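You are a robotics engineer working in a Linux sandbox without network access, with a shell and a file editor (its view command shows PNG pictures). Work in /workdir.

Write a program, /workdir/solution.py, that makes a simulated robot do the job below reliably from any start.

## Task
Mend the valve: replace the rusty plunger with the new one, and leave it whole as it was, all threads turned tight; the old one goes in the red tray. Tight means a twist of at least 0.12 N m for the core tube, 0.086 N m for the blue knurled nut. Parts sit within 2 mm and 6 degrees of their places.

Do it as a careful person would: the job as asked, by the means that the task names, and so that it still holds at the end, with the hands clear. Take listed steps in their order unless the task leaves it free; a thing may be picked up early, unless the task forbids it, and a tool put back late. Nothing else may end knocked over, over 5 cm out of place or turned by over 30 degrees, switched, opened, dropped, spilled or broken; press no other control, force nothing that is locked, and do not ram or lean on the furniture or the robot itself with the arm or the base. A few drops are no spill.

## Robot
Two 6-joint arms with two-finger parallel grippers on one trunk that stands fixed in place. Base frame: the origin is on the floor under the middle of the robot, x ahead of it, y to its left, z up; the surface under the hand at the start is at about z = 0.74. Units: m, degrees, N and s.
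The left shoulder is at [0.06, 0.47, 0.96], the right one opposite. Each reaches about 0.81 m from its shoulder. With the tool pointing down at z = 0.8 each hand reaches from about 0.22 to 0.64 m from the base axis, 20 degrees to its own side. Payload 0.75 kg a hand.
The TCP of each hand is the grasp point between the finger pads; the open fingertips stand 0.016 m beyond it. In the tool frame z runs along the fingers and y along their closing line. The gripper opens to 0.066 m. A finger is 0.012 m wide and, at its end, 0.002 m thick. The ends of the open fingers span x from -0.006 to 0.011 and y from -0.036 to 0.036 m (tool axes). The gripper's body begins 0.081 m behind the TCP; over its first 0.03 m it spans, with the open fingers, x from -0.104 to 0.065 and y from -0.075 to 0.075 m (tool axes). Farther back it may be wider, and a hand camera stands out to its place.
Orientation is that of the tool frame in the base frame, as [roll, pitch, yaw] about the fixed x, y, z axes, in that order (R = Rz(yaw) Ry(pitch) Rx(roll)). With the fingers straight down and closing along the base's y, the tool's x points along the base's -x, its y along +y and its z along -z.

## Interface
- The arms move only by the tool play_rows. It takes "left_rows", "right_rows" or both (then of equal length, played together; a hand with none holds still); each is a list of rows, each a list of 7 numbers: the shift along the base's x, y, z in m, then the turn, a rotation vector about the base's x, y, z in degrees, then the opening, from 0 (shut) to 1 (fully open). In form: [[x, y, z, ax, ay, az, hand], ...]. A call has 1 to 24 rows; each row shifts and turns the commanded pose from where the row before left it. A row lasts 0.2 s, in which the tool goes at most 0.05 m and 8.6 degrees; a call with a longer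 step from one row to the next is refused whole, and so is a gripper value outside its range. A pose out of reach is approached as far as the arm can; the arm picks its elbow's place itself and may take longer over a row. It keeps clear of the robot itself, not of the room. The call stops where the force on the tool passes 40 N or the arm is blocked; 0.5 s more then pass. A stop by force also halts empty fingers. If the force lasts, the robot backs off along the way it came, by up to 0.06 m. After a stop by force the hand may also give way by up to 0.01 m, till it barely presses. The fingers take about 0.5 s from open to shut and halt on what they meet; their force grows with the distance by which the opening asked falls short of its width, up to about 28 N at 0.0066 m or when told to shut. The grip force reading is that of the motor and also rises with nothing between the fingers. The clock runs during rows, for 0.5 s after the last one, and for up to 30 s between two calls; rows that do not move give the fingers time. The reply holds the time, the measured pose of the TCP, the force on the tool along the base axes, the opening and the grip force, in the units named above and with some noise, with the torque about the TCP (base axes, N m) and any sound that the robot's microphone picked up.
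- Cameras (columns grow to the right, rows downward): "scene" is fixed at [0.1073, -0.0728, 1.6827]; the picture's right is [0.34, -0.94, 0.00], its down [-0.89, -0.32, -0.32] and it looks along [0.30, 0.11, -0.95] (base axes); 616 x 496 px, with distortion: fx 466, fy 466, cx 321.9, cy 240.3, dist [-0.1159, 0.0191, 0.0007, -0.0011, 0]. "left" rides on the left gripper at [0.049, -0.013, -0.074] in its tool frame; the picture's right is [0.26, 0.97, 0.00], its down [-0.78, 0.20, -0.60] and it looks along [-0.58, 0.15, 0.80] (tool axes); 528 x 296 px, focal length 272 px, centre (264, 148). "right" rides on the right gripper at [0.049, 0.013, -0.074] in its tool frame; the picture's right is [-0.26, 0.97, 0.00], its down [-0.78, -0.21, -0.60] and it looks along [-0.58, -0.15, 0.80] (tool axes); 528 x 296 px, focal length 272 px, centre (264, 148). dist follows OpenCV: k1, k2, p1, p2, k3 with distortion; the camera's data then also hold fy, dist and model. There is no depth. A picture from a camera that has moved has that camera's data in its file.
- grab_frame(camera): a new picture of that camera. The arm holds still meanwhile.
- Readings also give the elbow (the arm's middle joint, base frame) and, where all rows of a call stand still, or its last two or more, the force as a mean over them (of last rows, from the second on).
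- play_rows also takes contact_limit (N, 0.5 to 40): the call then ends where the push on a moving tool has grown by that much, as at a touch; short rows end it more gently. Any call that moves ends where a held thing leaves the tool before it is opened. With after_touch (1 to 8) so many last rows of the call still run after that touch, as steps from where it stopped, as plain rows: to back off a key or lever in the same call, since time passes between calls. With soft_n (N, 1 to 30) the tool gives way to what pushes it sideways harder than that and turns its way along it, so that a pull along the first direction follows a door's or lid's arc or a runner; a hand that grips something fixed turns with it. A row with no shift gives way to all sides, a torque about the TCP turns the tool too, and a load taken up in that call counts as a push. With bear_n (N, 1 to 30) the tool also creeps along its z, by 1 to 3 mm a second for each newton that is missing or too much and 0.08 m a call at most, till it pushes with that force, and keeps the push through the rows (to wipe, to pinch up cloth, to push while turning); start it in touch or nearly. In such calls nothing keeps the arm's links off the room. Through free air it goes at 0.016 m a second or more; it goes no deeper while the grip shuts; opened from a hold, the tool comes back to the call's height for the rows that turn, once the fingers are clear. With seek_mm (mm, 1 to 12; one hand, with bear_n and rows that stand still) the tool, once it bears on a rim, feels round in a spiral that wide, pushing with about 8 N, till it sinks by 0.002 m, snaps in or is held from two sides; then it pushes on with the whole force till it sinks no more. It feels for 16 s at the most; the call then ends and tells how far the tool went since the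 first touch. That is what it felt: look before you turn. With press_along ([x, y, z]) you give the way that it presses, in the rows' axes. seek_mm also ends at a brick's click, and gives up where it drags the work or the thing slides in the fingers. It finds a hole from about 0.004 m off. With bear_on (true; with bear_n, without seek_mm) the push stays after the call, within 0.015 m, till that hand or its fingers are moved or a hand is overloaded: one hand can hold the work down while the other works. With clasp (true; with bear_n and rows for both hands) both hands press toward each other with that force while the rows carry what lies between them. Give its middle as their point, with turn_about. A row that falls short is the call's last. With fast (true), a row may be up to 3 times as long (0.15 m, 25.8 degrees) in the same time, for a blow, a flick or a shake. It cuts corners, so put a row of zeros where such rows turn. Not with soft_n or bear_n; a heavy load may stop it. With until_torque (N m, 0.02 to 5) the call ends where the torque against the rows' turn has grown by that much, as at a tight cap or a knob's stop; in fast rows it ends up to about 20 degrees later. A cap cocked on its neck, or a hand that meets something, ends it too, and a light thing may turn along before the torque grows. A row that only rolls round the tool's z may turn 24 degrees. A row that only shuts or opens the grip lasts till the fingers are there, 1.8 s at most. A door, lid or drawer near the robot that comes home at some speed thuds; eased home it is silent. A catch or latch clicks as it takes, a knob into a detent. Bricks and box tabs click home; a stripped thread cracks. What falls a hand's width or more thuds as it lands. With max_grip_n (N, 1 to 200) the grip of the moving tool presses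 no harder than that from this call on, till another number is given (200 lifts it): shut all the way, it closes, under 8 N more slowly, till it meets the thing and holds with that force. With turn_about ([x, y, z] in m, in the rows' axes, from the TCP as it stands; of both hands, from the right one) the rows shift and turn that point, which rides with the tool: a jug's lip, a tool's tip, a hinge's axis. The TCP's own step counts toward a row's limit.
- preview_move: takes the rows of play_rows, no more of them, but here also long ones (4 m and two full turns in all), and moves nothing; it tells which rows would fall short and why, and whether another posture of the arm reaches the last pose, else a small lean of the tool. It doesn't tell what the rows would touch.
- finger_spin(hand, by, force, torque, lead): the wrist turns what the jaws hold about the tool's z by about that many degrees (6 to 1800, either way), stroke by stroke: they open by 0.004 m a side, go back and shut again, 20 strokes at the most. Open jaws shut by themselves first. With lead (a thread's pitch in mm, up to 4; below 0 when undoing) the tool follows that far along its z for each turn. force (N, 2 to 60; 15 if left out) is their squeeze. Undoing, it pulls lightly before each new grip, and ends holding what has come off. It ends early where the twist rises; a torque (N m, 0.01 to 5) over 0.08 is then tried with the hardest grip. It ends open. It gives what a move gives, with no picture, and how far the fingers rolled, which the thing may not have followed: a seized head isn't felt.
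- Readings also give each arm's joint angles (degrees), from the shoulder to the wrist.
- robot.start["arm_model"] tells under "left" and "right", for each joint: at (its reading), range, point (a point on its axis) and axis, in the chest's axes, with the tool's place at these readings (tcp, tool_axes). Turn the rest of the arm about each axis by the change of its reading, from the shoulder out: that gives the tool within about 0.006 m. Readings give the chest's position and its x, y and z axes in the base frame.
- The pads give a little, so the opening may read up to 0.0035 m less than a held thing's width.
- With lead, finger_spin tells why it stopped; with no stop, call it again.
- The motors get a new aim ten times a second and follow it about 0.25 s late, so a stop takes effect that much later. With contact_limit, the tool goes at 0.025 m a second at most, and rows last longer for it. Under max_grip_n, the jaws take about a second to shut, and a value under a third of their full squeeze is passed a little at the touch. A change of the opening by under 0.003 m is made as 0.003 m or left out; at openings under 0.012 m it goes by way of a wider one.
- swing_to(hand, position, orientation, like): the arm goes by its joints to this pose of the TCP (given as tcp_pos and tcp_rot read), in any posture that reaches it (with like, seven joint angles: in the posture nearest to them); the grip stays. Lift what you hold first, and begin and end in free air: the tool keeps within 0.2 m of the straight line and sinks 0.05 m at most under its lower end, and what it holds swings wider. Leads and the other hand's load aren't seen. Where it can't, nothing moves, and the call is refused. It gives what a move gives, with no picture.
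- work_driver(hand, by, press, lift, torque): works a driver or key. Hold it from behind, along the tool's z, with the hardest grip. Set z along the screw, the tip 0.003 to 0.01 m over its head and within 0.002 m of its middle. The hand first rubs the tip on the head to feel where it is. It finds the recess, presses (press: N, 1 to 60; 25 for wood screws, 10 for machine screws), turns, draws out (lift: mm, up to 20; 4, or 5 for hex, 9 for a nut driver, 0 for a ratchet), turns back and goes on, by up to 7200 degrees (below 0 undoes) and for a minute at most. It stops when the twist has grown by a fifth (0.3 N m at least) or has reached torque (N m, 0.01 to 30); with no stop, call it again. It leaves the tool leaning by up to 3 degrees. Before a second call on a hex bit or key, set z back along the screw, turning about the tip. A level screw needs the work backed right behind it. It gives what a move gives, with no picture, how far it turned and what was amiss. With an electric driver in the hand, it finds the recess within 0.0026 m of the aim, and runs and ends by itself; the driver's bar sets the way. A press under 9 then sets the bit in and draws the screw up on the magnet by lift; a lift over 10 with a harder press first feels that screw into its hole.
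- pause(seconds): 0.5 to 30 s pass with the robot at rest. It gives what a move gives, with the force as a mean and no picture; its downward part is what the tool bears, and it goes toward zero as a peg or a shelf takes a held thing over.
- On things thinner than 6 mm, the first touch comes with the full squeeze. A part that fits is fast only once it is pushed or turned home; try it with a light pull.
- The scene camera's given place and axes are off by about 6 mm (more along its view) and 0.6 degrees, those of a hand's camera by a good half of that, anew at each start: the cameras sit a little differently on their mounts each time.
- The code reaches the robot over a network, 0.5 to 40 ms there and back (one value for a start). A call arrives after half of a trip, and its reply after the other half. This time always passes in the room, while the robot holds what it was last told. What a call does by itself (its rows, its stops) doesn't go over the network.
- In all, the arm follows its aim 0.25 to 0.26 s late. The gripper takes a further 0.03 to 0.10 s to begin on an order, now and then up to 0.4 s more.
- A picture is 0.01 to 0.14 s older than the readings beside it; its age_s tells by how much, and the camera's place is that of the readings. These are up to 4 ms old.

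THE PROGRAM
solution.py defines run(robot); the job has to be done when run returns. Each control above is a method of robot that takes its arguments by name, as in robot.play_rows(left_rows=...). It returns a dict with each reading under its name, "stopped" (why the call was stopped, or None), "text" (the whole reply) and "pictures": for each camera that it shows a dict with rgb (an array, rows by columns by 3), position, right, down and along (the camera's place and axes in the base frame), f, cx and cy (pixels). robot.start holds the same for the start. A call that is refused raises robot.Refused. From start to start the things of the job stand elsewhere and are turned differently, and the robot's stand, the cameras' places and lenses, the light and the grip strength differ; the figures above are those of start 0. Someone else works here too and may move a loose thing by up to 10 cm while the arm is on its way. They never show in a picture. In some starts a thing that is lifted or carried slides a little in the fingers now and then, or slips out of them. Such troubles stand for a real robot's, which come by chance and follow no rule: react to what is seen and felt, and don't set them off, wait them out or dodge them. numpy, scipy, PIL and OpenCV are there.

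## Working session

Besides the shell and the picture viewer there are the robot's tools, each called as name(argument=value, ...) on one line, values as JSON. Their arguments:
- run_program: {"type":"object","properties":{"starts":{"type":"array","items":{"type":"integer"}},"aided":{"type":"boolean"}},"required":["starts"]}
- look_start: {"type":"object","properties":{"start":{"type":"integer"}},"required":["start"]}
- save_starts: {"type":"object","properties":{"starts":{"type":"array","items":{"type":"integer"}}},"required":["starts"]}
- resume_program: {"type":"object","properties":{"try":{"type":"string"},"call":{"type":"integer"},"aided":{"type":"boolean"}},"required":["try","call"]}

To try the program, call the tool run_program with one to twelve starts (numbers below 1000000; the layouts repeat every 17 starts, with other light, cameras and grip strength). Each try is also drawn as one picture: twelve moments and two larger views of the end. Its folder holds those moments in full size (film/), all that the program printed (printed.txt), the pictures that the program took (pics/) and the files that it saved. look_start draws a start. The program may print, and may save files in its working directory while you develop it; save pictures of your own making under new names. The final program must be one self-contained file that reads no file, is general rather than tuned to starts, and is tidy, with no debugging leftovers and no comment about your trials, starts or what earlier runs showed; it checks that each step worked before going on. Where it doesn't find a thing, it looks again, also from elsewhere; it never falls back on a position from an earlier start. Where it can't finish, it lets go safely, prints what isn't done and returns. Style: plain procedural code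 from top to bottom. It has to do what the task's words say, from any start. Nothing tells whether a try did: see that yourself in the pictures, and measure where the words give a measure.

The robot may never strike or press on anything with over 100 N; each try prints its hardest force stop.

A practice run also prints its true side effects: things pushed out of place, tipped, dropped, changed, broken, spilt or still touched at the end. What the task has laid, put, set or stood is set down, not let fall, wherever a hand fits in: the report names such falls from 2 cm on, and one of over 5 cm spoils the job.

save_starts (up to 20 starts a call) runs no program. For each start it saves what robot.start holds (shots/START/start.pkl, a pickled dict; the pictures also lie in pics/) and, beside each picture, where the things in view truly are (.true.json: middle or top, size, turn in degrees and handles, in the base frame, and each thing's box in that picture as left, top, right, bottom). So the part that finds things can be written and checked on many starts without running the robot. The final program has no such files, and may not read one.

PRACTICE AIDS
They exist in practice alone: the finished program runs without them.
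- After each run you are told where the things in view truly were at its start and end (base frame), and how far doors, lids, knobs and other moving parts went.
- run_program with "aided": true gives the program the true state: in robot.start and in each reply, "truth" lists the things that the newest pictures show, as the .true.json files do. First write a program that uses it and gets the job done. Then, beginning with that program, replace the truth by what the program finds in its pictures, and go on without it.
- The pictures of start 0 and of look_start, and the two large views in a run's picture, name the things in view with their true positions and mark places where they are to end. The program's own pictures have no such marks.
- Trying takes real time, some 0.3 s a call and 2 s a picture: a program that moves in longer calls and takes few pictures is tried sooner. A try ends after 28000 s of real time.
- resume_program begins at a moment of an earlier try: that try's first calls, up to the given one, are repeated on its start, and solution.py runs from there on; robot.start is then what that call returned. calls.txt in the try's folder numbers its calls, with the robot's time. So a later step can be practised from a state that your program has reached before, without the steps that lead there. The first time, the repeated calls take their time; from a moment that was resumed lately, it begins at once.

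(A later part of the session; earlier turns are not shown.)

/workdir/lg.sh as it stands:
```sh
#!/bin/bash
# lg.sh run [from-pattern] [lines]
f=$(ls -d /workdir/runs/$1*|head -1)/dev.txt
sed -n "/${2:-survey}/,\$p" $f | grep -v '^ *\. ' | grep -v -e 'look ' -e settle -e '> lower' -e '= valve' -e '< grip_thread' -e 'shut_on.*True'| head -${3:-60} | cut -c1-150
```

run_program(starts=[9,12,16,0,2,4,6,8,10,11,13,15], aided=true)

```text
start 9: the program ran to its end; ended at 1276 s after 666 calls; force stops 0; side effects: valve coil on the floor; picture: runs/036_start9/film.png
truly, at the start (base frame, m): new plunger middle [0.358, 0.055, 0.763], turned -42.0 degrees; black coil middle [0.425, 0.001, 0.834], turned -90.0 degrees; core tube middle [0.425, 0.005, 0.83], turned -90.0 degrees; blue knurled nut middle [0.425, 0.005, 0.86], turned -90.0 degrees; reject tray top [0.508, -0.123, 0.744], turned 121.0 degrees; plunger holder middle [0.395, -0.185, 0.75], turned -90.0 degrees; red tray middle [0.508, -0.123, 0.752], turned 121.0 degrees; red lead middle [0.333, -0.461, 0.745]; blue lead middle [0.363, -0.473, 0.746]
truly, at the end (base frame, m): new plunger middle [0.358, 0.055, 0.763], turned -42.0 degrees; core tube middle [0.425, 0.005, 0.83], turned -90.0 degrees; blue knurled nut middle [0.424, 0.139, 0.747], turned -145.0 degrees; reject tray top [0.508, -0.123, 0.744], turned 121.0 degrees; plunger holder middle [0.395, -0.185, 0.75], turned -90.0 degrees; red tray middle [0.508, -0.123, 0.752], turned 121.0 degrees; red lead middle [0.333, -0.461, 0.745]; blue lead middle [0.363, -0.473, 0.746]; blue plug middle [0.386, -0.523, 0.747], turned -90.0 degrees; red plug middle [0.386, -0.569, 0.747], turned -90.0 degrees
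Setback: stopped in row 3 (left hand): the held thing left the tool; the commanded pose is now the measured one
Setback: the coil is nowhere to be seen
Setback: the coil is nowhere to be seen
Setback: the coil is nowhere to be seen
Setback: the coil is nowhere to be seen
Setback: the coil is nowhere to be seen

start 12: the program ran to its end; ended at 1437 s after 1085 calls; force stops 0; side effects: none; picture: runs/036_start12/film.png
truly, at the start (base frame, m): new plunger middle [0.358, 0.293, 0.747], turned -89.0 degrees; black coil middle [0.425, 0.251, 0.834], turned -90.0 degrees; core tube middle [0.425, 0.255, 0.83], turned -90.0 degrees; blue knurled nut middle [0.425, 0.255, 0.86], turned -90.0 degrees; reject tray top [0.491, 0.087, 0.744], turned 96.0 degrees; plunger holder middle [0.395, 0.065, 0.75], turned -90.0 degrees; red tray middle [0.491, 0.087, 0.752], turned 96.0 degrees; red lead middle [0.333, -0.211, 0.745]; blue lead middle [0.363, -0.223, 0.746]; blue plug middle [0.386, -0.273, 0.747], turned -90.0 degrees; red plug middle [0.386, -0.319, 0.747], turned -90.0 degrees; valve leaflet middle [0.69, 0.208, 0.873], turned -102.0 degrees
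truly, at the end (base frame, m): black coil middle [0.425, 0.252, 0.834], turned -90.0 degrees; core tube middle [0.425, 0.255, 0.83], turned 100.0 degrees; blue knurled nut middle [0.425, 0.255, 0.86], turned -70.0 degrees; rusty plunger middle [0.491, 0.087, 0.767], turned 121.0 degrees; reject tray top [0.491, 0.087, 0.744], turned 96.0 degrees; plunger holder middle [0.395, 0.065, 0.75], turned -90.0 degrees; red tray middle [0.491, 0.087, 0.752], turned 96.0 degrees; red plug middle [0.386, -0.319, 0.747], turned -90.0 degrees; blue plug middle [0.386, -0.273, 0.747], turned -90.0 degrees; valve leaflet middle [0.69, 0.208, 0.873], turned -102.0 degrees; blue lead middle [0.363, -0.223, 0.746]; red lead middle [0.333, -0.211, 0.745]
Setback: the spring is not where it was
The valve is mended.

start 16: the program ran to its end; ended at 846 s after 574 calls; force stops 1, the hardest at 40 N; side effects: none; picture: runs/036_start16/film.png
truly, at the start (base frame, m): new plunger middle [0.397, 0.223, 0.747], turned -45.0 degrees; black coil middle [0.37, 0.16, 0.834], turned -45.0 degrees; core tube middle [0.368, 0.163, 0.83], turned -45.0 degrees; blue knurled nut middle [0.368, 0.163, 0.86], turned -45.0 degrees; reject tray top [0.51, 0.122, 0.744], turned -93.0 degrees; plunger holder middle [0.481, 0.007, 0.75], turned -45.0 degrees; red tray middle [0.51, 0.122, 0.752], turned -93.0 degrees; valve leaflet middle [0.591, 0.382, 0.873], turned -42.0 degrees
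truly, at the end (base frame, m): new plunger middle [0.283, 0.26, 0.747], turned -180.0 degrees; plunger spring middle [0.282, 0.058, 0.748], turned -60.0 degrees; black coil middle [0.381, 0.296, 0.76], turned -30.0 degrees; blue knurled nut middle [0.359, 0.027, 0.747], turned 176.0 degrees; rusty plunger middle [0.511, 0.121, 0.767], turned -44.0 degrees; reject tray top [0.51, 0.122, 0.744], turned -94.0 degrees; red tray middle [0.51, 0.122, 0.752], turned -94.0 degrees; valve leaflet middle [0.591, 0.382, 0.873], turned -42.0 degrees; plunger holder middle [0.481, 0.007, 0.75], turned -45.0 degrees
Setback: the new plunger lies another way than it seemed to
Setback: stopped in row 2 (left hand): the force on the tool passed its limit at 40 N (the readings are from after the stop); the commanded pose is now the measured one
Setback: the new plunger lies another way than it seemed to
Setback: the new plunger is not where it was
Setback: the new plunger is not where it was
Setback: the new plunger is not where it was

start 0: the program ran to its end; ended at 599 s after 396 calls; force stops 1, the hardest at 40 N; side effects: worn plunger is still touched; picture: runs/036_start0/film.png
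truly, at the start (base frame, m): new plunger middle [0.305, -0.085, 0.763], turned 8.0 degrees; black coil middle [0.425, 0.101, 0.834], turned -90.0 degrees; core tube middle [0.425, 0.105, 0.83], turned -90.0 degrees; blue knurled nut middle [0.425, 0.105, 0.86], turned -90.0 degrees; reject tray top [0.524, 0.091, 0.744], turned 9.0 degrees; plunger holder middle [0.395, -0.085, 0.75], turned -90.0 degrees; red tray middle [0.524, 0.091, 0.752], turned 9.0 degrees; red lead middle [0.333, -0.361, 0.745]; blue lead middle [0.363, -0.373, 0.746]; blue plug middle [0.386, -0.423, 0.747], turned -90.0 degrees; valve leaflet middle [0.727, 0.028, 0.873], turned -96.0 degrees
truly, at the end (base frame, m): new plunger middle [0.305, -0.085, 0.763], turned 8.0 degrees; black coil middle [0.325, 0.012, 0.76], turned -59.0 degrees; core tube middle [0.289, 0.102, 0.774], turned 122.0 degrees; blue knurled nut middle [0.422, 0.239, 0.747], turned -143.0 degrees; rusty plunger middle [0.425, 0.105, 0.832], turned -89.0 degrees; reject tray top [0.524, 0.091, 0.744], turned 9.0 degrees; red tray middle [0.524, 0.091, 0.752], turned 9.0 degrees; plunger holder middle [0.395, -0.085, 0.75], turned -90.0 degrees; valve leaflet middle [0.727, 0.028, 0.873], turned -96.0 degrees; red lead middle [0.333, -0.361, 0.745]; blue lead middle [0.363, -0.373, 0.746]; blue plug middle [0.386, -0.423, 0.747], turned -90.0 degrees; red plug middle [0.386, -0.469, 0.747], turned -90.0 degrees
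Setback: stopped in row 4 (left hand): the held thing left the tool; the commanded pose is now the measured one
Setback: stopped in row 4 (left hand): the arm was blocked; the commanded pose is now the measured one
Setback: stopped in row 9 (left hand): the force on the tool passed its limit at 40 N (the readings are from after the stop); the commanded pose is now the measured one
Setback: there is no room to put the spring down
Setback: there is no room to put the spring down
Setback: there is no room to put the spring down

start 2: the program ran to its end; ended at 1317 s after 987 calls; force stops 0; side effects: none; picture: runs/036_start2/film.png
truly, at the start (base frame, m): black coil middle [0.375, 0.201, 0.834], turned -90.0 degrees; core tube middle [0.375, 0.205, 0.83], turned -90.0 degrees; blue knurled nut middle [0.375, 0.205, 0.86], turned -90.0 degrees; reject tray top [0.448, 0.064, 0.744], turned 149.0 degrees; plunger holder middle [0.345, 0.015, 0.75], turned -90.0 degrees; red tray middle [0.448, 0.064, 0.752], turned 149.0 degrees; red lead middle [0.283, -0.261, 0.745]; blue lead middle [0.313, -0.273, 0.746]; blue plug middle [0.336, -0.323, 0.747], turned -90.0 degrees; red plug middle [0.336, -0.369, 0.747], turned -90.0 degrees; valve leaflet middle [0.666, 0.244, 0.873], turned -81.0 degrees
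truly, at the end (base frame, m): black coil middle [0.375, 0.201, 0.834], turned -91.0 degrees; core tube middle [0.375, 0.205, 0.83], turned 32.0 degrees; blue knurled nut middle [0.375, 0.205, 0.86], turned -104.0 degrees; rusty plunger middle [0.449, 0.06, 0.767], turned -91.0 degrees; reject tray top [0.448, 0.064, 0.744], turned 149.0 degrees; red tray middle [0.448, 0.064, 0.752], turned 149.0 degrees; blue plug middle [0.336, -0.323, 0.747], turned -90.0 degrees; red plug middle [0.336, -0.369, 0.747], turned -90.0 degrees; blue lead middle [0.313, -0.273, 0.746]; plunger holder middle [0.345, 0.015, 0.75], turned -90.0 degrees; red lead middle [0.283, -0.261, 0.745]; valve leaflet middle [0.666, 0.244, 0.873], turned -81.0 degrees
Setback: the fingers missed the spring
The valve is mended.

start 4: the program ran to its end; ended at 1276 s after 986 calls; force stops 0; side effects: none; picture: runs/036_start4/film.png
truly, at the start (base frame, m): new plunger middle [0.396, 0.103, 0.763], turned -76.0 degrees; black coil middle [0.425, 0.201, 0.834], turned -90.0 degrees; core tube middle [0.425, 0.205, 0.83], turned -90.0 degrees; blue knurled nut middle [0.425, 0.205, 0.86], turned -90.0 degrees; reject tray top [0.515, 0.015, 0.744], turned -90.0 degrees; plunger holder middle [0.395, 0.015, 0.75], turned -90.0 degrees; red tray middle [0.515, 0.015, 0.752], turned -90.0 degrees; red lead middle [0.333, -0.261, 0.745]; blue lead middle [0.363, -0.273, 0.746]; valve leaflet middle [0.686, 0.196, 0.873], turned -93.0 degrees; blue plug middle [0.386, -0.323, 0.747], turned -90.0 degrees; red plug middle [0.386, -0.369, 0.747], turned -90.0 degrees
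truly, at the end (base frame, m): black coil middle [0.425, 0.201, 0.834], turned -89.0 degrees; core tube middle [0.425, 0.205, 0.83], turned -47.0 degrees; blue knurled nut middle [0.425, 0.205, 0.86], turned -89.0 degrees; rusty plunger middle [0.516, 0.014, 0.767], turned -57.0 degrees; reject tray top [0.515, 0.015, 0.744], turned -90.0 degrees; plunger holder middle [0.395, 0.015, 0.75], turned -90.0 degrees; valve leaflet middle [0.686, 0.196, 0.873], turned -93.0 degrees; red lead middle [0.333, -0.261, 0.745]; blue plug middle [0.386, -0.323, 0.747], turned -90.0 degrees; blue lead middle [0.363, -0.273, 0.746]; red plug middle [0.386, -0.369, 0.747], turned -90.0 degrees; red tray middle [0.515, 0.015, 0.752], turned -90.0 degrees
The valve is mended.

start 6: the program ran to its end; ended at 1333 s after 1030 calls; force stops 0; side effects: none; picture: runs/036_start6/film.png
truly, at the start (base frame, m): new plunger middle [0.328, -0.07, 0.763], turned 57.0 degrees; black coil middle [0.425, 0.101, 0.834], turned -90.0 degrees; core tube middle [0.425, 0.105, 0.83], turned -90.0 degrees; blue knurled nut middle [0.425, 0.105, 0.86], turned -90.0 degrees; reject tray top [0.5, -0.051, 0.744], turned 78.0 degrees; plunger holder middle [0.395, -0.085, 0.75], turned -90.0 degrees; red tray middle [0.5, -0.051, 0.752], turned 78.0 degrees; red lead middle [0.333, -0.361, 0.745]; blue lead middle [0.363, -0.373, 0.746]; blue plug middle [0.386, -0.423, 0.747], turned -90.0 degrees
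truly, at the end (base frame, m): black coil middle [0.425, 0.101, 0.834], turned -87.0 degrees; core tube middle [0.425, 0.105, 0.83], turned -42.0 degrees; blue knurled nut middle [0.425, 0.105, 0.86], turned -54.0 degrees; rusty plunger middle [0.501, -0.051, 0.767], turned -148.0 degrees; reject tray top [0.5, -0.051, 0.744], turned 78.0 degrees; red tray middle [0.5, -0.051, 0.752], turned 78.0 degrees; plunger holder middle [0.395, -0.085, 0.75], turned -90.0 degrees; red lead middle [0.333, -0.361, 0.745]; blue lead middle [0.363, -0.373, 0.746]; blue plug middle [0.386, -0.423, 0.747], turned -90.0 degrees; red plug middle [0.386, -0.469, 0.747], turned -90.0 degrees; valve leaflet middle [0.747, 0.046, 0.873], turned -95.0 degrees
The valve is mended.

start 8: the program ran to its end; ended at 1283 s after 985 calls; force stops 0; side effects: none; picture: runs/036_start8/film.png
truly, at the start (base frame, m): new plunger middle [0.434, 0.077, 0.763], turned 122.0 degrees; black coil middle [0.375, 0.151, 0.834], turned -90.0 degrees; core tube middle [0.375, 0.155, 0.83], turned -90.0 degrees; blue knurled nut middle [0.375, 0.155, 0.86], turned -90.0 degrees; reject tray top [0.465, -0.035, 0.744], turned -90.0 degrees; plunger holder middle [0.345, -0.035, 0.75], turned -90.0 degrees; red tray middle [0.465, -0.035, 0.752], turned -90.0 degrees; valve leaflet middle [0.707, 0.204, 0.873], turned -89.0 degrees; red lead middle [0.283, -0.311, 0.745]; blue lead middle [0.313, -0.323, 0.746]
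truly, at the end (base frame, m): black coil middle [0.375, 0.151, 0.834], turned -90.0 degrees; core tube middle [0.375, 0.155, 0.83], turned -31.0 degrees; blue knurled nut middle [0.375, 0.155, 0.86], turned -49.0 degrees; rusty plunger middle [0.466, -0.035, 0.767], turned -121.0 degrees; reject tray top [0.465, -0.035, 0.744], turned -90.0 degrees; plunger holder middle [0.345, -0.035, 0.75], turned -90.0 degrees; blue lead middle [0.313, -0.323, 0.746]; blue plug middle [0.336, -0.373, 0.747], turned -90.0 degrees; red lead middle [0.283, -0.311, 0.745]; red plug middle [0.336, -0.419, 0.747], turned -90.0 degrees; red tray middle [0.465, -0.035, 0.752], turned -90.0 degrees; valve leaflet middle [0.707, 0.204, 0.873], turned -89.0 degrees
The valve is mended.

start 10: the program ran to its end; ended at 1455 s after 1132 calls; force stops 0; side effects: none; picture: runs/036_start10/film.png
truly, at the start (base frame, m): new plunger middle [0.277, 0.113, 0.763], turned 133.0 degrees; black coil middle [0.425, 0.151, 0.834], turned -90.0 degrees; core tube middle [0.425, 0.155, 0.83], turned -90.0 degrees; blue knurled nut middle [0.425, 0.155, 0.86], turned -90.0 degrees; reject tray top [0.504, 0.019, 0.744], turned -129.0 degrees; plunger holder middle [0.395, -0.035, 0.75], turned -90.0 degrees; red tray middle [0.504, 0.019, 0.752], turned -129.0 degrees; red lead middle [0.333, -0.311, 0.745]; blue lead middle [0.363, -0.323, 0.746]
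truly, at the end (base frame, m): black coil middle [0.425, 0.151, 0.834], turned -89.0 degrees; core tube middle [0.425, 0.155, 0.83], turned 30.0 degrees; blue knurled nut middle [0.425, 0.155, 0.86], turned -48.0 degrees; rusty plunger middle [0.505, 0.018, 0.767], turned -89.0 degrees; reject tray top [0.504, 0.019, 0.744], turned -129.0 degrees; red tray middle [0.504, 0.019, 0.752], turned -129.0 degrees; red lead middle [0.333, -0.311, 0.745]; plunger holder middle [0.395, -0.035, 0.75], turned -90.0 degrees; blue lead middle [0.363, -0.323, 0.746]; blue plug middle [0.386, -0.373, 0.747], turned -90.0 degrees; red plug middle [0.386, -0.419, 0.747], turned -90.0 degrees; valve leaflet middle [0.739, 0.078, 0.873], turned -87.0 degrees
Setback: the core tube has slid in the fingers
Setback: the core tube has slid in the fingers
Setback: the core tube has slid in the fingers
The valve is mended.

start 11: the program ran to its end; ended at 569 s after 387 calls; force stops 0; side effects: plunger spring is still touched; picture: runs/036_start11/film.png
truly, at the start (base frame, m): new plunger middle [0.456, 0.086, 0.763], turned -62.0 degrees; black coil middle [0.375, 0.051, 0.834], turned -90.0 degrees; core tube middle [0.375, 0.055, 0.83], turned -90.0 degrees; blue knurled nut middle [0.375, 0.055, 0.86], turned -90.0 degrees; reject tray top [0.449, -0.067, 0.744], turned 91.0 degrees; plunger holder middle [0.345, -0.135, 0.75], turned -90.0 degrees; red tray middle [0.449, -0.067, 0.752], turned 91.0 degrees; valve leaflet middle [0.678, -0.028, 0.873], turned -88.0 degrees; red lead middle [0.283, -0.411, 0.745]; blue lead middle [0.313, -0.423, 0.746]
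truly, at the end (base frame, m): new plunger middle [0.456, 0.086, 0.763], turned -62.0 degrees; plunger spring middle [0.376, 0.054, 0.858], turned -89.0 degrees; black coil middle [0.269, -0.033, 0.76], turned -90.0 degrees; core tube middle [0.272, 0.139, 0.774], turned 179.0 degrees; blue knurled nut middle [0.377, 0.189, 0.747], turned -133.0 degrees; rusty plunger middle [0.375, 0.055, 0.805], turned -89.0 degrees; reject tray top [0.449, -0.067, 0.744], turned 91.0 degrees; red tray middle [0.449, -0.067, 0.752], turned 91.0 degrees; plunger holder middle [0.345, -0.135, 0.75], turned -90.0 degrees; valve leaflet middle [0.678, -0.028, 0.873], turned -88.0 degrees; red lead middle [0.283, -0.411, 0.745]; blue lead middle [0.313, -0.423, 0.746]; blue plug middle [0.336, -0.473, 0.747], turned -90.0 degrees; red plug middle [0.336, -0.519, 0.747], turned -90.0 degrees
Setback: there is no room to put the spring down
Setback: there is no room to put the spring down
Setback: there is no room to put the spring down
Setback: there is no room to put the spring down
Setback: there is no room to put the spring down
Setback: there is no room to put the spring down

start 13: the program ran to its end; ended at 1337 s after 1025 calls; force stops 0; side effects: none; picture: runs/036_start13/film.png
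truly, at the start (base frame, m): new plunger middle [0.365, 0.025, 0.763], turned 104.0 degrees; black coil middle [0.375, 0.151, 0.834], turned -90.0 degrees; core tube middle [0.375, 0.155, 0.83], turned -90.0 degrees; blue knurled nut middle [0.375, 0.155, 0.86], turned -90.0 degrees; reject tray top [0.471, 0.11, 0.744], turned 64.0 degrees; plunger holder middle [0.345, -0.035, 0.75], turned -90.0 degrees; red tray middle [0.471, 0.11, 0.752], turned 64.0 degrees; red lead middle [0.283, -0.311, 0.745]; blue lead middle [0.313, -0.323, 0.746]; valve leaflet middle [0.705, 0.075, 0.873], turned -91.0 degrees; blue plug middle [0.336, -0.373, 0.747], turned -90.0 degrees
truly, at the end (base frame, m): black coil middle [0.375, 0.151, 0.834], turned -90.0 degrees; core tube middle [0.375, 0.155, 0.83], turned 15.0 degrees; blue knurled nut middle [0.375, 0.155, 0.86], turned -80.0 degrees; rusty plunger middle [0.473, 0.108, 0.767], turned -89.0 degrees; reject tray top [0.471, 0.11, 0.744], turned 64.0 degrees; red tray middle [0.471, 0.11, 0.752], turned 64.0 degrees; blue lead middle [0.313, -0.323, 0.746]; plunger holder middle [0.345, -0.035, 0.75], turned -90.0 degrees; red lead middle [0.283, -0.311, 0.745]; blue plug middle [0.336, -0.373, 0.747], turned -90.0 degrees; red plug middle [0.336, -0.419, 0.747], turned -90.0 degrees; valve leaflet middle [0.705, 0.075, 0.873], turned -91.0 degrees
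Setback: the core tube is not where it was
Setback: the nut has slid in the fingers
The valve is mended.

start 15: the program ran to its end; ended at 1391 s after 1045 calls; force stops 0; side effects: none; picture: runs/036_start15/film.png
truly, at the start (base frame, m): black coil middle [0.375, 0.151, 0.834], turned -90.0 degrees; core tube middle [0.375, 0.155, 0.83], turned -90.0 degrees; blue knurled nut middle [0.375, 0.155, 0.86], turned -90.0 degrees; reject tray top [0.465, -0.035, 0.744], turned -90.0 degrees; plunger holder middle [0.345, -0.035, 0.75], turned -90.0 degrees; red tray middle [0.465, -0.035, 0.752], turned -90.0 degrees; red lead middle [0.283, -0.311, 0.745]; blue lead middle [0.313, -0.323, 0.746]; blue plug middle [0.336, -0.373, 0.747], turned -90.0 degrees; valve leaflet middle [0.675, 0.1, 0.873], turned -77.0 degrees; red plug middle [0.336, -0.419, 0.747], turned -90.0 degrees
truly, at the end (base frame, m): black coil middle [0.375, 0.151, 0.834], turned -90.0 degrees; core tube middle [0.375, 0.155, 0.83], turned -24.0 degrees; blue knurled nut middle [0.375, 0.155, 0.86], turned -77.0 degrees; rusty plunger middle [0.468, -0.034, 0.767], turned -140.0 degrees; reject tray top [0.465, -0.035, 0.744], turned -90.0 degrees; blue lead middle [0.313, -0.323, 0.746]; red lead middle [0.283, -0.311, 0.745]; blue plug middle [0.336, -0.373, 0.747], turned -90.0 degrees; plunger holder middle [0.345, -0.035, 0.75], turned -90.0 degrees; red plug middle [0.336, -0.419, 0.747], turned -90.0 degrees; red tray middle [0.465, -0.035, 0.752], turned -90.0 degrees; valve leaflet middle [0.675, 0.1, 0.873], turned -77.0 degrees
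Setback: stopped in row 5 (left hand): the held thing left the tool; the commanded pose is now the measured one
Setback: the nut has slid in the fingers
The valve is mended.
```

```bash
cd /workdir; sed -n '/> fetch coil/,/> hunt/p' runs/036_start9/dev.txt | cut -c1-220 | head -70; ./lg.sh 036_start9 '> strip' 30;  sed -n '/> fetch spring/,$p' runs/036_start0/dev.txt | cut -c1-220 | head -120
```

```text
  > fetch coil call 237
    = best_hold coil 0 -> (1.635, <[ 5.5  0.  30.2] z[-10   0 -99] y180>)
    > take coil <[ 5.5  0.  30.2] z[-10   0 -99] y180> call 237
      > grasp coil <[ 5.5  0.  30.2] z[-10   0 -99] y180> call 237
        .  366.5 [407.1 131.4 894. ] tilt [-2.1  1.9] q6 28 F [0.1, 0.2, -1.3] Tz -0.02 op 0.0409 0.1  
        .  369.9 [411.3  -8.  897.9] tilt [-0.2 -6.3] q6 -37 F [-6.6, 7.7, -0.5] Tz 0.07 op 0.0409 0.1  
        .  371.1 [412.2  -8.8 894.8] tilt [-0.4 -6. ] q6 -38 F [-6.8, 9.0, -0.9] Tz 0.09 op 0.0409 0.1  
        .  372.2 [413.   -8.5 894.7] tilt [-0.1 -5.8] q6 -38 F [-2.2, 3.9, -0.6] Tz 0.05 op 0.057 0.1  
        .  373.4 [412.3  -8.2 874.2] tilt [-0.2 -5.8] q6 -38 F [3.8, -6.5, 1.1] Tz 0.09 op 0.057 0.1  
        look 25 call 243
        = valve 0.75 n108 [-0.1  0.8 -0.2 -0.   0.  -0.1]
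        > lower <[412.2  -6.7 842. ] z[  0 -10 -99] y89> call 243
          .  374.6 [411.7  -7.5 868.3] tilt [-0.3 -5.7] q6 -38 F [3.0, -5.6, 1.5] Tz 0.04 op 0.057 0.0  
          .  375.8 [411.1  -5.9 860.6] tilt [-0.4 -5.3] q6 -38 F [-2.5, 3.4, 0.9] Tz 0.05 op 0.057 0.0  
          .  377.1 [411.7  -5.9 853.3] tilt [-0.2 -5.5] q6 -38 F [1.2, -1.9, 1.3] Tz 0.06 op 0.057 0.1  
          .  378.2 [409.5  -4.5 843.8] tilt [-0.8 -5.1] q6 -39 F [-3.6, 3.9, 0.7] Tz 0.05 op 0.057 0.0  
          .  379.4 [410.4  -4.6 837.3] tilt [-0.4 -5.4] q6 -38 F [4.1, -5.4, -1.5] Tz 0.04 op 0.057 0.0  
        < lower -0.004742
          .  380.5 [411.6  -4.2 837.6] tilt [-0.3 -5.5] q6 -39 F [4.9, -6.6, 0.3] Tz 0.02 op 0.0376 33.1  
          .  381.5 [411.6  -4.1 837.6] tilt [-0.3 -5.5] q6 -38 F [5.6, -6.6, -0.7] Tz 0.0 op 0.0376 33.0  
        = shut_on coil 0.0385 -> True
      < grasp <[ 2.1  0.6 26.1] z[ -10    0 -100] y180>
      .  384.2 [410.3  -2.5 886.6] tilt [-0.7 -4.7] q6 -38 F [0.4, 0.0, -4.2] Tz -0.05 op 0.0376 32.8  
  > park  call 251
    .  386.4 [409.3  -2.4 902.1] tilt [-0.9 -4.8] q6 -38 F [-0.5, 0.6, -5.5] Tz -0.07 op 0.0376 33.1  
    .  388.8 [278.8 136.9 920. ] tilt [ 1.1 -0.2] q6 3 F [3.7, -5.6, -2.9] Tz -0.07 op 0.0376 32.8  
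    .  390.1 [276.5 137.1 869.6] tilt [ 1.1 -1. ] q6 3 F [0.0, -0.4, 0.6] Tz 0.02 op 0.0376 32.9  
    look 26 call 255
    = hold coil True <[ 2.3 -0.1 25.3] z[ -10    0 -100] y180> chg [ 0.1 -0.1 -0.8  0.   0.2 -0.1]
    = is_clear  -> True
    > put_down <[312.3 104.7 737.6] z[  0   0 100] y-60> call 255
      .  391.8 [275.4 137.6 904.2] tilt [ 0.7 -0.8] q6 3 F [0.5, -0.8, -2.7] Tz 0.0 op 0.0 0.1 stopped in row 3 (left hand): the held thing left the tool; the commanded pose is now the measured one heard: thud
    ! put_down stopped in row 3 (left hand): the held thing left the tool; the commanded pose is now the measured one
  ! park stopped in row 3 (left hand): the held thing left the tool; the commanded pose is now the measured one
! strip stopped in row 3 (left hand): the held thing left the tool; the commanded pose is now the measured one
##### Setback: stopped in row 3 (left hand): the held thing left the tool; the commanded pose is now the measured one call 256
> free_hand  call 256
  .  392.8 [275.4 137.5 904.5] tilt [ 0.8 -0.9] q6 3 F [-0.6, -0.3, 0.5] Tz -0.01 op 0.0 25.5  heard: thud
  .  393.9 [275.7 137.6 904.5] tilt [ 0.8 -0.9] q6 3 F [0.2, 0.5, -0.1] Tz -0.05 op 0.0 25.8  
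  .  395.1 [275.9 137.3 904.5] tilt [ 0.8 -1. ] q6 3 F [0.6, -1.4, -0.3] Tz -0.01 op 0.0099 0.1  
  .  396.2 [275.6 137.5 904.4] tilt [ 0.8 -0.9] q6 3 F [1.4, -0.3, 0.2] Tz -0.03 op 0.0099 0.0  
> strip  call 260
  > hunt coil call 260
> strip  call 55
  > unscrew nut call 55
    > grip_thread nut -2.793 call 55
      < lower -0.0005996
    = comes_off  -> False
    > grip_thread nut -2.793 call 86
    = comes_off  -> False
    > grip_thread nut -2.793 call 97
    = comes_off  -> False
    > grip_thread nut -2.793 call 112
      < lower -0.001616
    = comes_off  -> False
    > grip_thread nut -2.793 call 150
      < lower -0.001852
    = comes_off  -> False
    > grip_thread nut -2.793 call 174
    = comes_off  -> False
    > grip_thread nut -2.793 call 189
    = comes_off  -> True
  > park  call 211
    = hold nut True <[-4.4 -0.1 22.4] z[   4    1 -100] y-122> chg [-2.  -0.  -1.3 -0.   0.4  0. ]
    = is_clear  -> True
    > put_down <[412.3 129.7 737.6] z[  0   0 100] y-75> call 215
      < lower 0.008206
      = convincing fit 0.77 m0.75 n98 <[413.5 128.9 737.8] z[ -1   0 100] y-75> -> True
  > fetch coil call 237
    = best_hold coil 0 -> (1.635, <[ 5.5  0.  30.2] z[-10   0 -99] y180>)
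    > take coil <[ 5.5  0.  30.2] z[-10   0 -99] y180> call 237
      > grasp coil <[ 5.5  0.  30.2] z[-10   0 -99] y180> call 237
        < lower -0.004742
  > fetch spring call 379
    = best_hold spring 0 -> (0.2081, <[ 3.6  0.  19. ] z[   0    0 -100] y45>)
    > take spring <[ 3.6  0.  19. ] z[   0    0 -100] y45> call 379
      > grasp spring <[ 3.6  0.  19. ] z[   0    0 -100] y45> call 379
        .  579.0 [286.   90.7 870.7] tilt [1.1 1. ] q6 -30 F [0.1, 0.6, -2.7] Tz 0.03 op 0.0535 0.0  stops so far: 2, the hardest at 40 N
        .  581.3 [422.8  88.4 871.9] tilt [0.2 0.1] q6 -2 F [-4.2, 4.3, 0.3] Tz -0.11 op 0.0535 0.1  stops so far: 2, the hardest at 40 N
        .  582.2 [424.7  90.2 870.3] tilt [-0.1 -0. ] q6 -2 F [-1.8, 1.3, 1.9] Tz 0.07 op 0.0535 0.2  stops so far: 2, the hardest at 40 N
        .  583.4 [424.3  90.  869.7] tilt [-0.3 -0.1] q6 -2 F [-1.2, 1.2, 1.1] Tz 0.07 op 0.0245 0.1  stops so far: 2, the hardest at 40 N
        .  584.5 [424.4  90.  861.2] tilt [-0.  -0.4] q6 -2 F [0.8, -0.5, 2.5] Tz 0.11 op 0.0245 0.1  stops so far: 2, the hardest at 40 N
        look 36 call 385
        = valve 0.60 n343 [-0.1  0.2  0.4  0.1 -0.2 -0.1]
        > lower <[424.   90.3 838.8] z[   0    0 -100] y134> call 385
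          .  585.8 [423.   92.5 851. ] tilt [-0.4  0.3] q6 -2 F [-0.4, 0.9, 0.7] Tz 0.03 op 0.0245 0.2  stops so far: 2, the hardest at 40 N
          .  586.9 [423.3  92.4 843.9] tilt [-0.5  0.3] q6 -2 F [-1.2, 0.9, 1.7] Tz 0.09 op 0.0245 0.1  stops so far: 2, the hardest at 40 N
          .  588.1 [424.6  90.7 839.6] tilt [-0.2 -0.2] q6 -2 F [-0.1, -0.2, 2.0] Tz 0.03 op 0.0245 0.1  stops so far: 2, the hardest at 40 N
          .  589.2 [422.9  90.9 835.5] tilt [-0.7 -0.1] q6 -2 F [-0.4, 0.8, 1.3] Tz 0.03 op 0.0245 0.1  stops so far: 2, the hardest at 40 N
        < lower -0.003284
          .  590.9 [422.8  92.1 834.4] tilt [-0.6  0.2] q6 -2 F [-2.6, 1.4, 1.2] Tz -0.01 op 0.0131 8.4  stops so far: 2, the hardest at 40 N
          .  591.9 [422.9  92.  834.4] tilt [-0.6  0.2] q6 -2 F [-2.3, 1.5, 1.7] Tz 0.01 op 0.0131 8.1  stops so far: 2, the hardest at 40 N
        = shut_on spring 0.0121 -> True
      < grasp <[ 1.4 -0.3 14.6] z[   1    0 -100] y45>
      .  593.2 [422.1  92.1 842.6] tilt [-1.1  0.4] q6 -2 F [1.2, -1.1, -2.9] Tz 0.04 op 0.0131 8.2  stops so far: 2, the hardest at 40 N
  > park  call 392
  ! park there is no room to put the spring down
! strip there is no room to put the spring down
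##### Setback: there is no room to put the spring down call 392
> free_hand  call 392
  .  595.1 [422.5  91.8 843.6] tilt [-1.1  0.4] q6 -2 F [2.7, -3.1, -2.9] Tz 0.04 op 0.0131 8.2  stops so far: 2, the hardest at 40 N
  .  596.5 [421.9  92.2 859.9] tilt [-1.3  0.5] q6 -2 F [0.9, -1.6, -2.9] Tz 0.02 op 0.0131 7.9  stops so far: 2, the hardest at 40 N
  > park  call 394
  ! park there is no room to put the spring down
! free_hand there is no room to put the spring down
##### Setback: there is no room to put the spring down call 394
> free_hand  call 394
  .  598.3 [422.4  92.2 860.6] tilt [-1.2  0.5] q6 -2 F [0.0, -0.8, -2.9] Tz 0.04 op 0.0131 8.4  stops so far: 2, the hardest at 40 N
  .  599.5 [422.7  92.2 861.5] tilt [-1.1  0.4] q6 -2 F [0.3, 0.6, -3.1] Tz 0.06 op 0.0131 8.4  stops so far: 2, the hardest at 40 N
  > park  call 396
  ! park there is no room to put the spring down
! free_hand there is no room to put the spring down
##### Setback: there is no room to put the spring down call 396
```

```bash
cd /workdir; sed -n '/> unscrew core/,/> fetch spring/p' runs/036_start0/dev.txt | cut -c1-220 | tail -75; grep -c "thud" runs/036*/dev.txt; ls runs/036_start9/film
```

```text
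        .  502.1 [419.7  95.5 879.1] tilt [0.3 0.5] q6 -161 F [0.1, 0.7, 0.4] Tz 0.06 op 0.0535 0.0  stops so far: 2, the hardest at 40 N
        .  503.2 [420.4  94.9 871.6] tilt [0.5 0.1] q6 -161 F [0.3, -0.9, 1.1] Tz 0.07 op 0.0535 0.0  stops so far: 2, the hardest at 40 N
        .  504.4 [420.5  95.  864. ] tilt [ 0.6 -0.1] q6 -162 F [0.8, -0.3, 2.1] Tz 0.07 op 0.0535 0.0  stops so far: 2, the hardest at 40 N
        .  505.5 [420.3  94.8 855.2] tilt [ 0.6 -0.1] q6 -161 F [-1.2, 0.9, 1.2] Tz 0.05 op 0.0535 0.1  stops so far: 2, the hardest at 40 N
        .  506.7 [421.5  94.3 847.8] tilt [ 1.1 -0.5] q6 -161 F [-0.1, -1.1, 1.8] Tz 0.09 op 0.0535 0.1  stops so far: 2, the hardest at 40 N
        .  507.8 [422.2  93.3 843.4] tilt [ 1.1 -0.8] q6 -162 F [0.7, -1.2, 1.9] Tz 0.04 op 0.0535 0.2  stops so far: 2, the hardest at 40 N
        .  508.9 [421.3  93.  835.2] tilt [ 0.5 -0.6] q6 -161 F [-1.2, 0.4, 1.0] Tz 0.08 op 0.0535 0.1  stops so far: 2, the hardest at 40 N
        .  510.1 [419.6  95.  827.3] tilt [ 0.1 -0.2] q6 -162 F [-1.6, 1.5, 2.0] Tz 0.06 op 0.0535 0.0  stops so far: 2, the hardest at 40 N
        .  511.2 [420.9  94.7 824. ] tilt [ 0.7 -0.5] q6 -162 F [0.1, -1.2, 1.5] Tz 0.08 op 0.0535 0.0  stops so far: 2, the hardest at 40 N
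        .  512.4 [421.1  94.1 823. ] tilt [ 0.7 -0.6] q6 -162 F [-2.5, 3.7, 1.0] Tz 0.06 op 0.0535 0.0  stops so far: 2, the hardest at 40 N
      < lower 0.0002318
      .  513.3 [421.6  93.8 822.2] tilt [ 0.8 -0.8] q6 -161 F [-3.5, 3.8, 1.3] Tz -0.1 op 0.0535 0.1  stops so far: 2, the hardest at 40 N
      look 32 call 337
      = valve 0.58 n432 [ 0.3  0.5  0.5  0.1  0.1 -0.1]
      = match fit 0.71 m0.00 n315 <[422.4  93.2 797.9] z[  1   0 100] y-156>
        .  515.2 [421.7  93.8 821.8] tilt [-0.1  0.2] q6 -142 F [-1.3, 1.6, 1.0] Tz -0.08 op 0.0535 0.1  stops so far: 2, the hardest at 40 N
        .  516.4 [421.4  93.6 823.3] tilt [-0.3  0.2] q6 -141 F [-1.4, 1.1, 0.1] Tz 0.0 op 0.0535 0.0  stops so far: 2, the hardest at 40 N
        .  517.5 [422.5  92.8 823.1] tilt [-0.1 -0. ] q6 -142 F [-3.2, 2.9, -0.1] Tz 0.09 op 0.0535 0.0  stops so far: 2, the hardest at 40 N
      = settle <[422.4  93.2 823.3] z[   0    0 -100] y-6> -> True
        .  519.1 [422.6  92.8 823.1] tilt [-0.1 -0. ] q6 -142 F [0.2, -1.1, 0.6] Tz 0.04 op 0.0355 27.8  stops so far: 2, the hardest at 40 N
        .  520.1 [422.6  92.8 823.1] tilt [-0.1 -0. ] q6 -142 F [0.4, -1.1, 0.1] Tz 0.02 op 0.0355 27.8  stops so far: 2, the hardest at 40 N
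      = shut_on core tube 0.036 -> True
    < grip_thread <[422.4  93.2 798.3] z[  0   0 100] y-156>
    .  524.0 [422.1  92.3 824.4] tilt [-0.1 -0. ] q6 159 F [-1.1, -0.3, 1.3] Tz -0.14 op 0.0355 27.7  stops so far: 2, the hardest at 40 N
      .  525.1 [422.   92.3 824.5] tilt [-0.  -0.1] q6 158 F [3.1, -2.0, 0.3] Tz -0.12 op 0.0355 28.4  stops so far: 2, the hardest at 40 N
      .  526.5 [421.7  92.3 824.6] tilt [-0.1  0. ] q6 159 F [4.4, -4.5, -16.6] Tz -0.12 op 0.0355 27.7  stops so far: 2, the hardest at 40 N
    = comes_off  -> False
    .  527.6 [421.8  92.4 824.7] tilt [-0.2  0.1] q6 158 F [3.1, -2.0, -10.1] Tz -0.13 op 0.0355 27.8  stops so far: 2, the hardest at 40 N
    .  528.8 [419.9  94.3 824.7] tilt [-0.7  0.6] q6 158 F [2.9, -2.6, -1.6] Tz -0.08 op 0.0545 0.1  stops so far: 2, the hardest at 40 N
    > grip_thread core tube -2.793 call 347
      .  532.7 [421.4  93.7 827.8] tilt [-0.4  0.7] q6 -159 F [2.0, -2.2, -1.4] Tz 0.05 op 0.0545 0.0  stops so far: 2, the hardest at 40 N
      look 33 call 349
      = valve 0.56 n438 [ 0.3  0.5  0.6  0.1  0.  -0.1]
      = match fit 0.71 m0.00 n302 <[422.4  93.2 799.4] z[  1   0 100] y-156>
        .  534.4 [421.3  93.2 824.1] tilt [-0.2  0.2] q6 -141 F [3.4, -2.3, -1.9] Tz -0.09 op 0.0545 0.1  stops so far: 2, the hardest at 40 N
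        .  535.5 [422.5  93.2 824.5] tilt [0.4 0. ] q6 -141 F [4.9, -5.1, -1.7] Tz 0.1 op 0.0545 0.1  stops so far: 2, the hardest at 40 N
      = settle <[422.4  93.2 824.7] z[   0    0 -100] y-6> -> True
        .  537.2 [422.3  92.7 824.5] tilt [ 0.6 -0.2] q6 -141 F [6.6, -6.4, -0.3] Tz 0.15 op 0.0355 27.8  stops so far: 2, the hardest at 40 N
        .  538.1 [422.3  92.7 824.5] tilt [ 0.6 -0.2] q6 -141 F [5.4, -8.2, -0.2] Tz 0.12 op 0.0355 27.5  stops so far: 2, the hardest at 40 N
      = shut_on core tube 0.036 -> True
    < grip_thread <[422.4  93.2 799.7] z[  0   0 100] y-156>
    .  542.1 [421.9  92.2 826. ] tilt [-0.7 -0.2] q6 158 F [5.3, -5.6, -0.1] Tz -0.11 op 0.0355 27.4  stops so far: 2, the hardest at 40 N
      .  543.2 [421.8  91.1 827.9] tilt [-1.2 -0.8] q6 158 F [2.2, -1.4, -2.6] Tz -0.09 op 0.0355 28.4  stops so far: 2, the hardest at 40 N
      .  544.5 [422.3  90.9 837.1] tilt [-1.5 -0.5] q6 158 F [0.9, -0.4, -4.1] Tz -0.07 op 0.0355 28.0  stops so far: 2, the hardest at 40 N
    = comes_off  -> True
    .  546.9 [424.3  88.2 886.8] tilt [-1.1 -1. ] q6 158 F [1.7, 0.2, -4.6] Tz -0.02 op 0.0355 28.0  stops so far: 2, the hardest at 40 N
  > park  call 357
    .  555.9 [291.4  92.4 885.8] tilt [-0.4  2.1] q6 -32 F [2.2, -3.1, -2.3] Tz 0.03 op 0.0355 28.5  stops so far: 2, the hardest at 40 N
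    .  556.8 [287.5  93.  878.3] tilt [0.5 0.7] q6 -32 F [3.1, -4.9, -2.2] Tz 0.01 op 0.0355 27.9  stops so far: 2, the hardest at 40 N
    look 34 call 361
    = hold core tube True <[-1.   0.  26.1] z[   2    1 -100] y151> chg [-0.9  0.2  1.2  0.5 -0.4 -0. ]
    = is_clear  -> True
    > put_down <[287.1  92.8 739.4] z[  0   0 100] y-60> call 361
      .  558.3 [286.4  94.1 879. ] tilt [0.6 1.2] q6 -31 F [2.3, -2.3, -4.2] Tz 0.14 op 0.0355 27.9  stops so far: 2, the hardest at 40 N
      .  559.7 [286.9  92.  796.9] tilt [1.2 0.8] q6 -31 F [0.7, 0.2, 0.2] Tz 0.01 op 0.0355 27.8  stops so far: 2, the hardest at 40 N
      > lower <[286.7  93.4 758.5] z[   1    2 -100] y91> call 363
        .  560.8 [285.9  93.4 789.6] tilt [0.8 1.1] q6 -31 F [-0.8, 1.1, -0.3] Tz 0.08 op 0.0355 27.9  stops so far: 2, the hardest at 40 N
        .  562.0 [286.8  93.2 783.1] tilt [1.1 1. ] q6 -30 F [1.3, -0.5, 0.5] Tz 0.07 op 0.0355 28.2  stops so far: 2, the hardest at 40 N
        .  563.1 [285.5  94.3 776.5] tilt [0.9 1.3] q6 -30 F [0.2, -0.7, -0.3] Tz 0.07 op 0.0355 27.8  stops so far: 2, the hardest at 40 N
        .  564.2 [286.   94.6 773.7] tilt [1.  1.4] q6 -30 F [0.3, 0.7, -0.5] Tz 0.02 op 0.0355 28.2  stops so far: 2, the hardest at 40 N
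        .  565.4 [286.6  93.3 772.6] tilt [1.2 1.1] q6 -30 F [0.4, -0.6, -0.4] Tz 0.05 op 0.0355 27.9  stops so far: 2, the hardest at 40 N
        .  566.5 [286.1  93.3 770.3] tilt [1.1 1. ] q6 -30 F [-0.7, 0.7, 0.4] Tz 0.09 op 0.0355 27.6  stops so far: 2, the hardest at 40 N
        .  567.6 [286.8  93.4 768.9] tilt [1.2 1. ] q6 -30 F [-0.1, -0.1, 0.0] Tz 0.07 op 0.0355 28.2  stops so far: 2, the hardest at 40 N
        .  568.8 [285.7  93.7 767.3] tilt [1.  1.1] q6 -30 F [0.5, 0.4, -0.1] Tz 0.06 op 0.0355 28.3  stops so far: 2, the hardest at 40 N
        .  569.9 [286.3  93.3 766.2] tilt [1.3 1. ] q6 -30 F [0.1, 0.4, 0.5] Tz 0.04 op 0.0355 28.2  stops so far: 2, the hardest at 40 N
        .  571.1 [286.6  93.5 764.8] tilt [1.4 1.1] q6 -30 F [1.0, 0.0, 3.5] Tz 0.14 op 0.0355 27.7  stops so far: 2, the hardest at 40 N
        .  572.2 [286.4  93.2 764.8] tilt [1.2 1. ] q6 -30 F [0.5, 0.8, 3.6] Tz 0.09 op 0.0355 28.3  stops so far: 2, the hardest at 40 N
      < lower 0.00632
      .  573.4 [285.7  92.8 765. ] tilt [1.1 1. ] q6 -29 F [0.1, 0.4, -1.9] Tz 0.05 op 0.0355 27.5  stops so far: 2, the hardest at 40 N
      .  574.6 [286.   93.3 765.1] tilt [1.2 1.2] q6 -29 F [0.0, 0.3, -0.4] Tz 0.09 op 0.0535 0.1  stops so far: 2, the hardest at 40 N
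      .  575.9 [286.5  92.1 786. ] tilt [1.4 0.9] q6 -29 F [1.2, -1.2, -3.6] Tz -0.06 op 0.0535 0.0  stops so far: 2, the hardest at 40 N
      .  577.3 [286.   91.5 834. ] tilt [1.2 0.9] q6 -30 F [0.0, 0.0, -4.0] Tz 0.0 op 0.0535 0.0  stops so far: 2, the hardest at 40 N
      look 35 call 379
      = convincing fit 0.47 m0.39 n176 <[285.8  92.5 738.5] z[  0   1 100] y-61> -> True
  > fetch spring call 379
runs/036_start0/dev.txt:0
runs/036_start10/dev.txt:0
runs/036_start11/dev.txt:0
runs/036_start12/dev.txt:0
runs/036_start13/dev.txt:0
runs/036_start15/dev.txt:0
runs/036_start16/dev.txt:0
runs/036_start2/dev.txt:1
runs/036_start4/dev.txt:0
runs/036_start6/dev.txt:0
runs/036_start8/dev.txt:0
runs/036_start9/dev.txt:2
00_0s.png
01_41s.png
02_102s.png
03_147s.png
04_205s.png
05_284s.png
06_442s.png
07_618s.png
08_815s.png
09_959s.png
10_1124s.png
11_1276s.png
```

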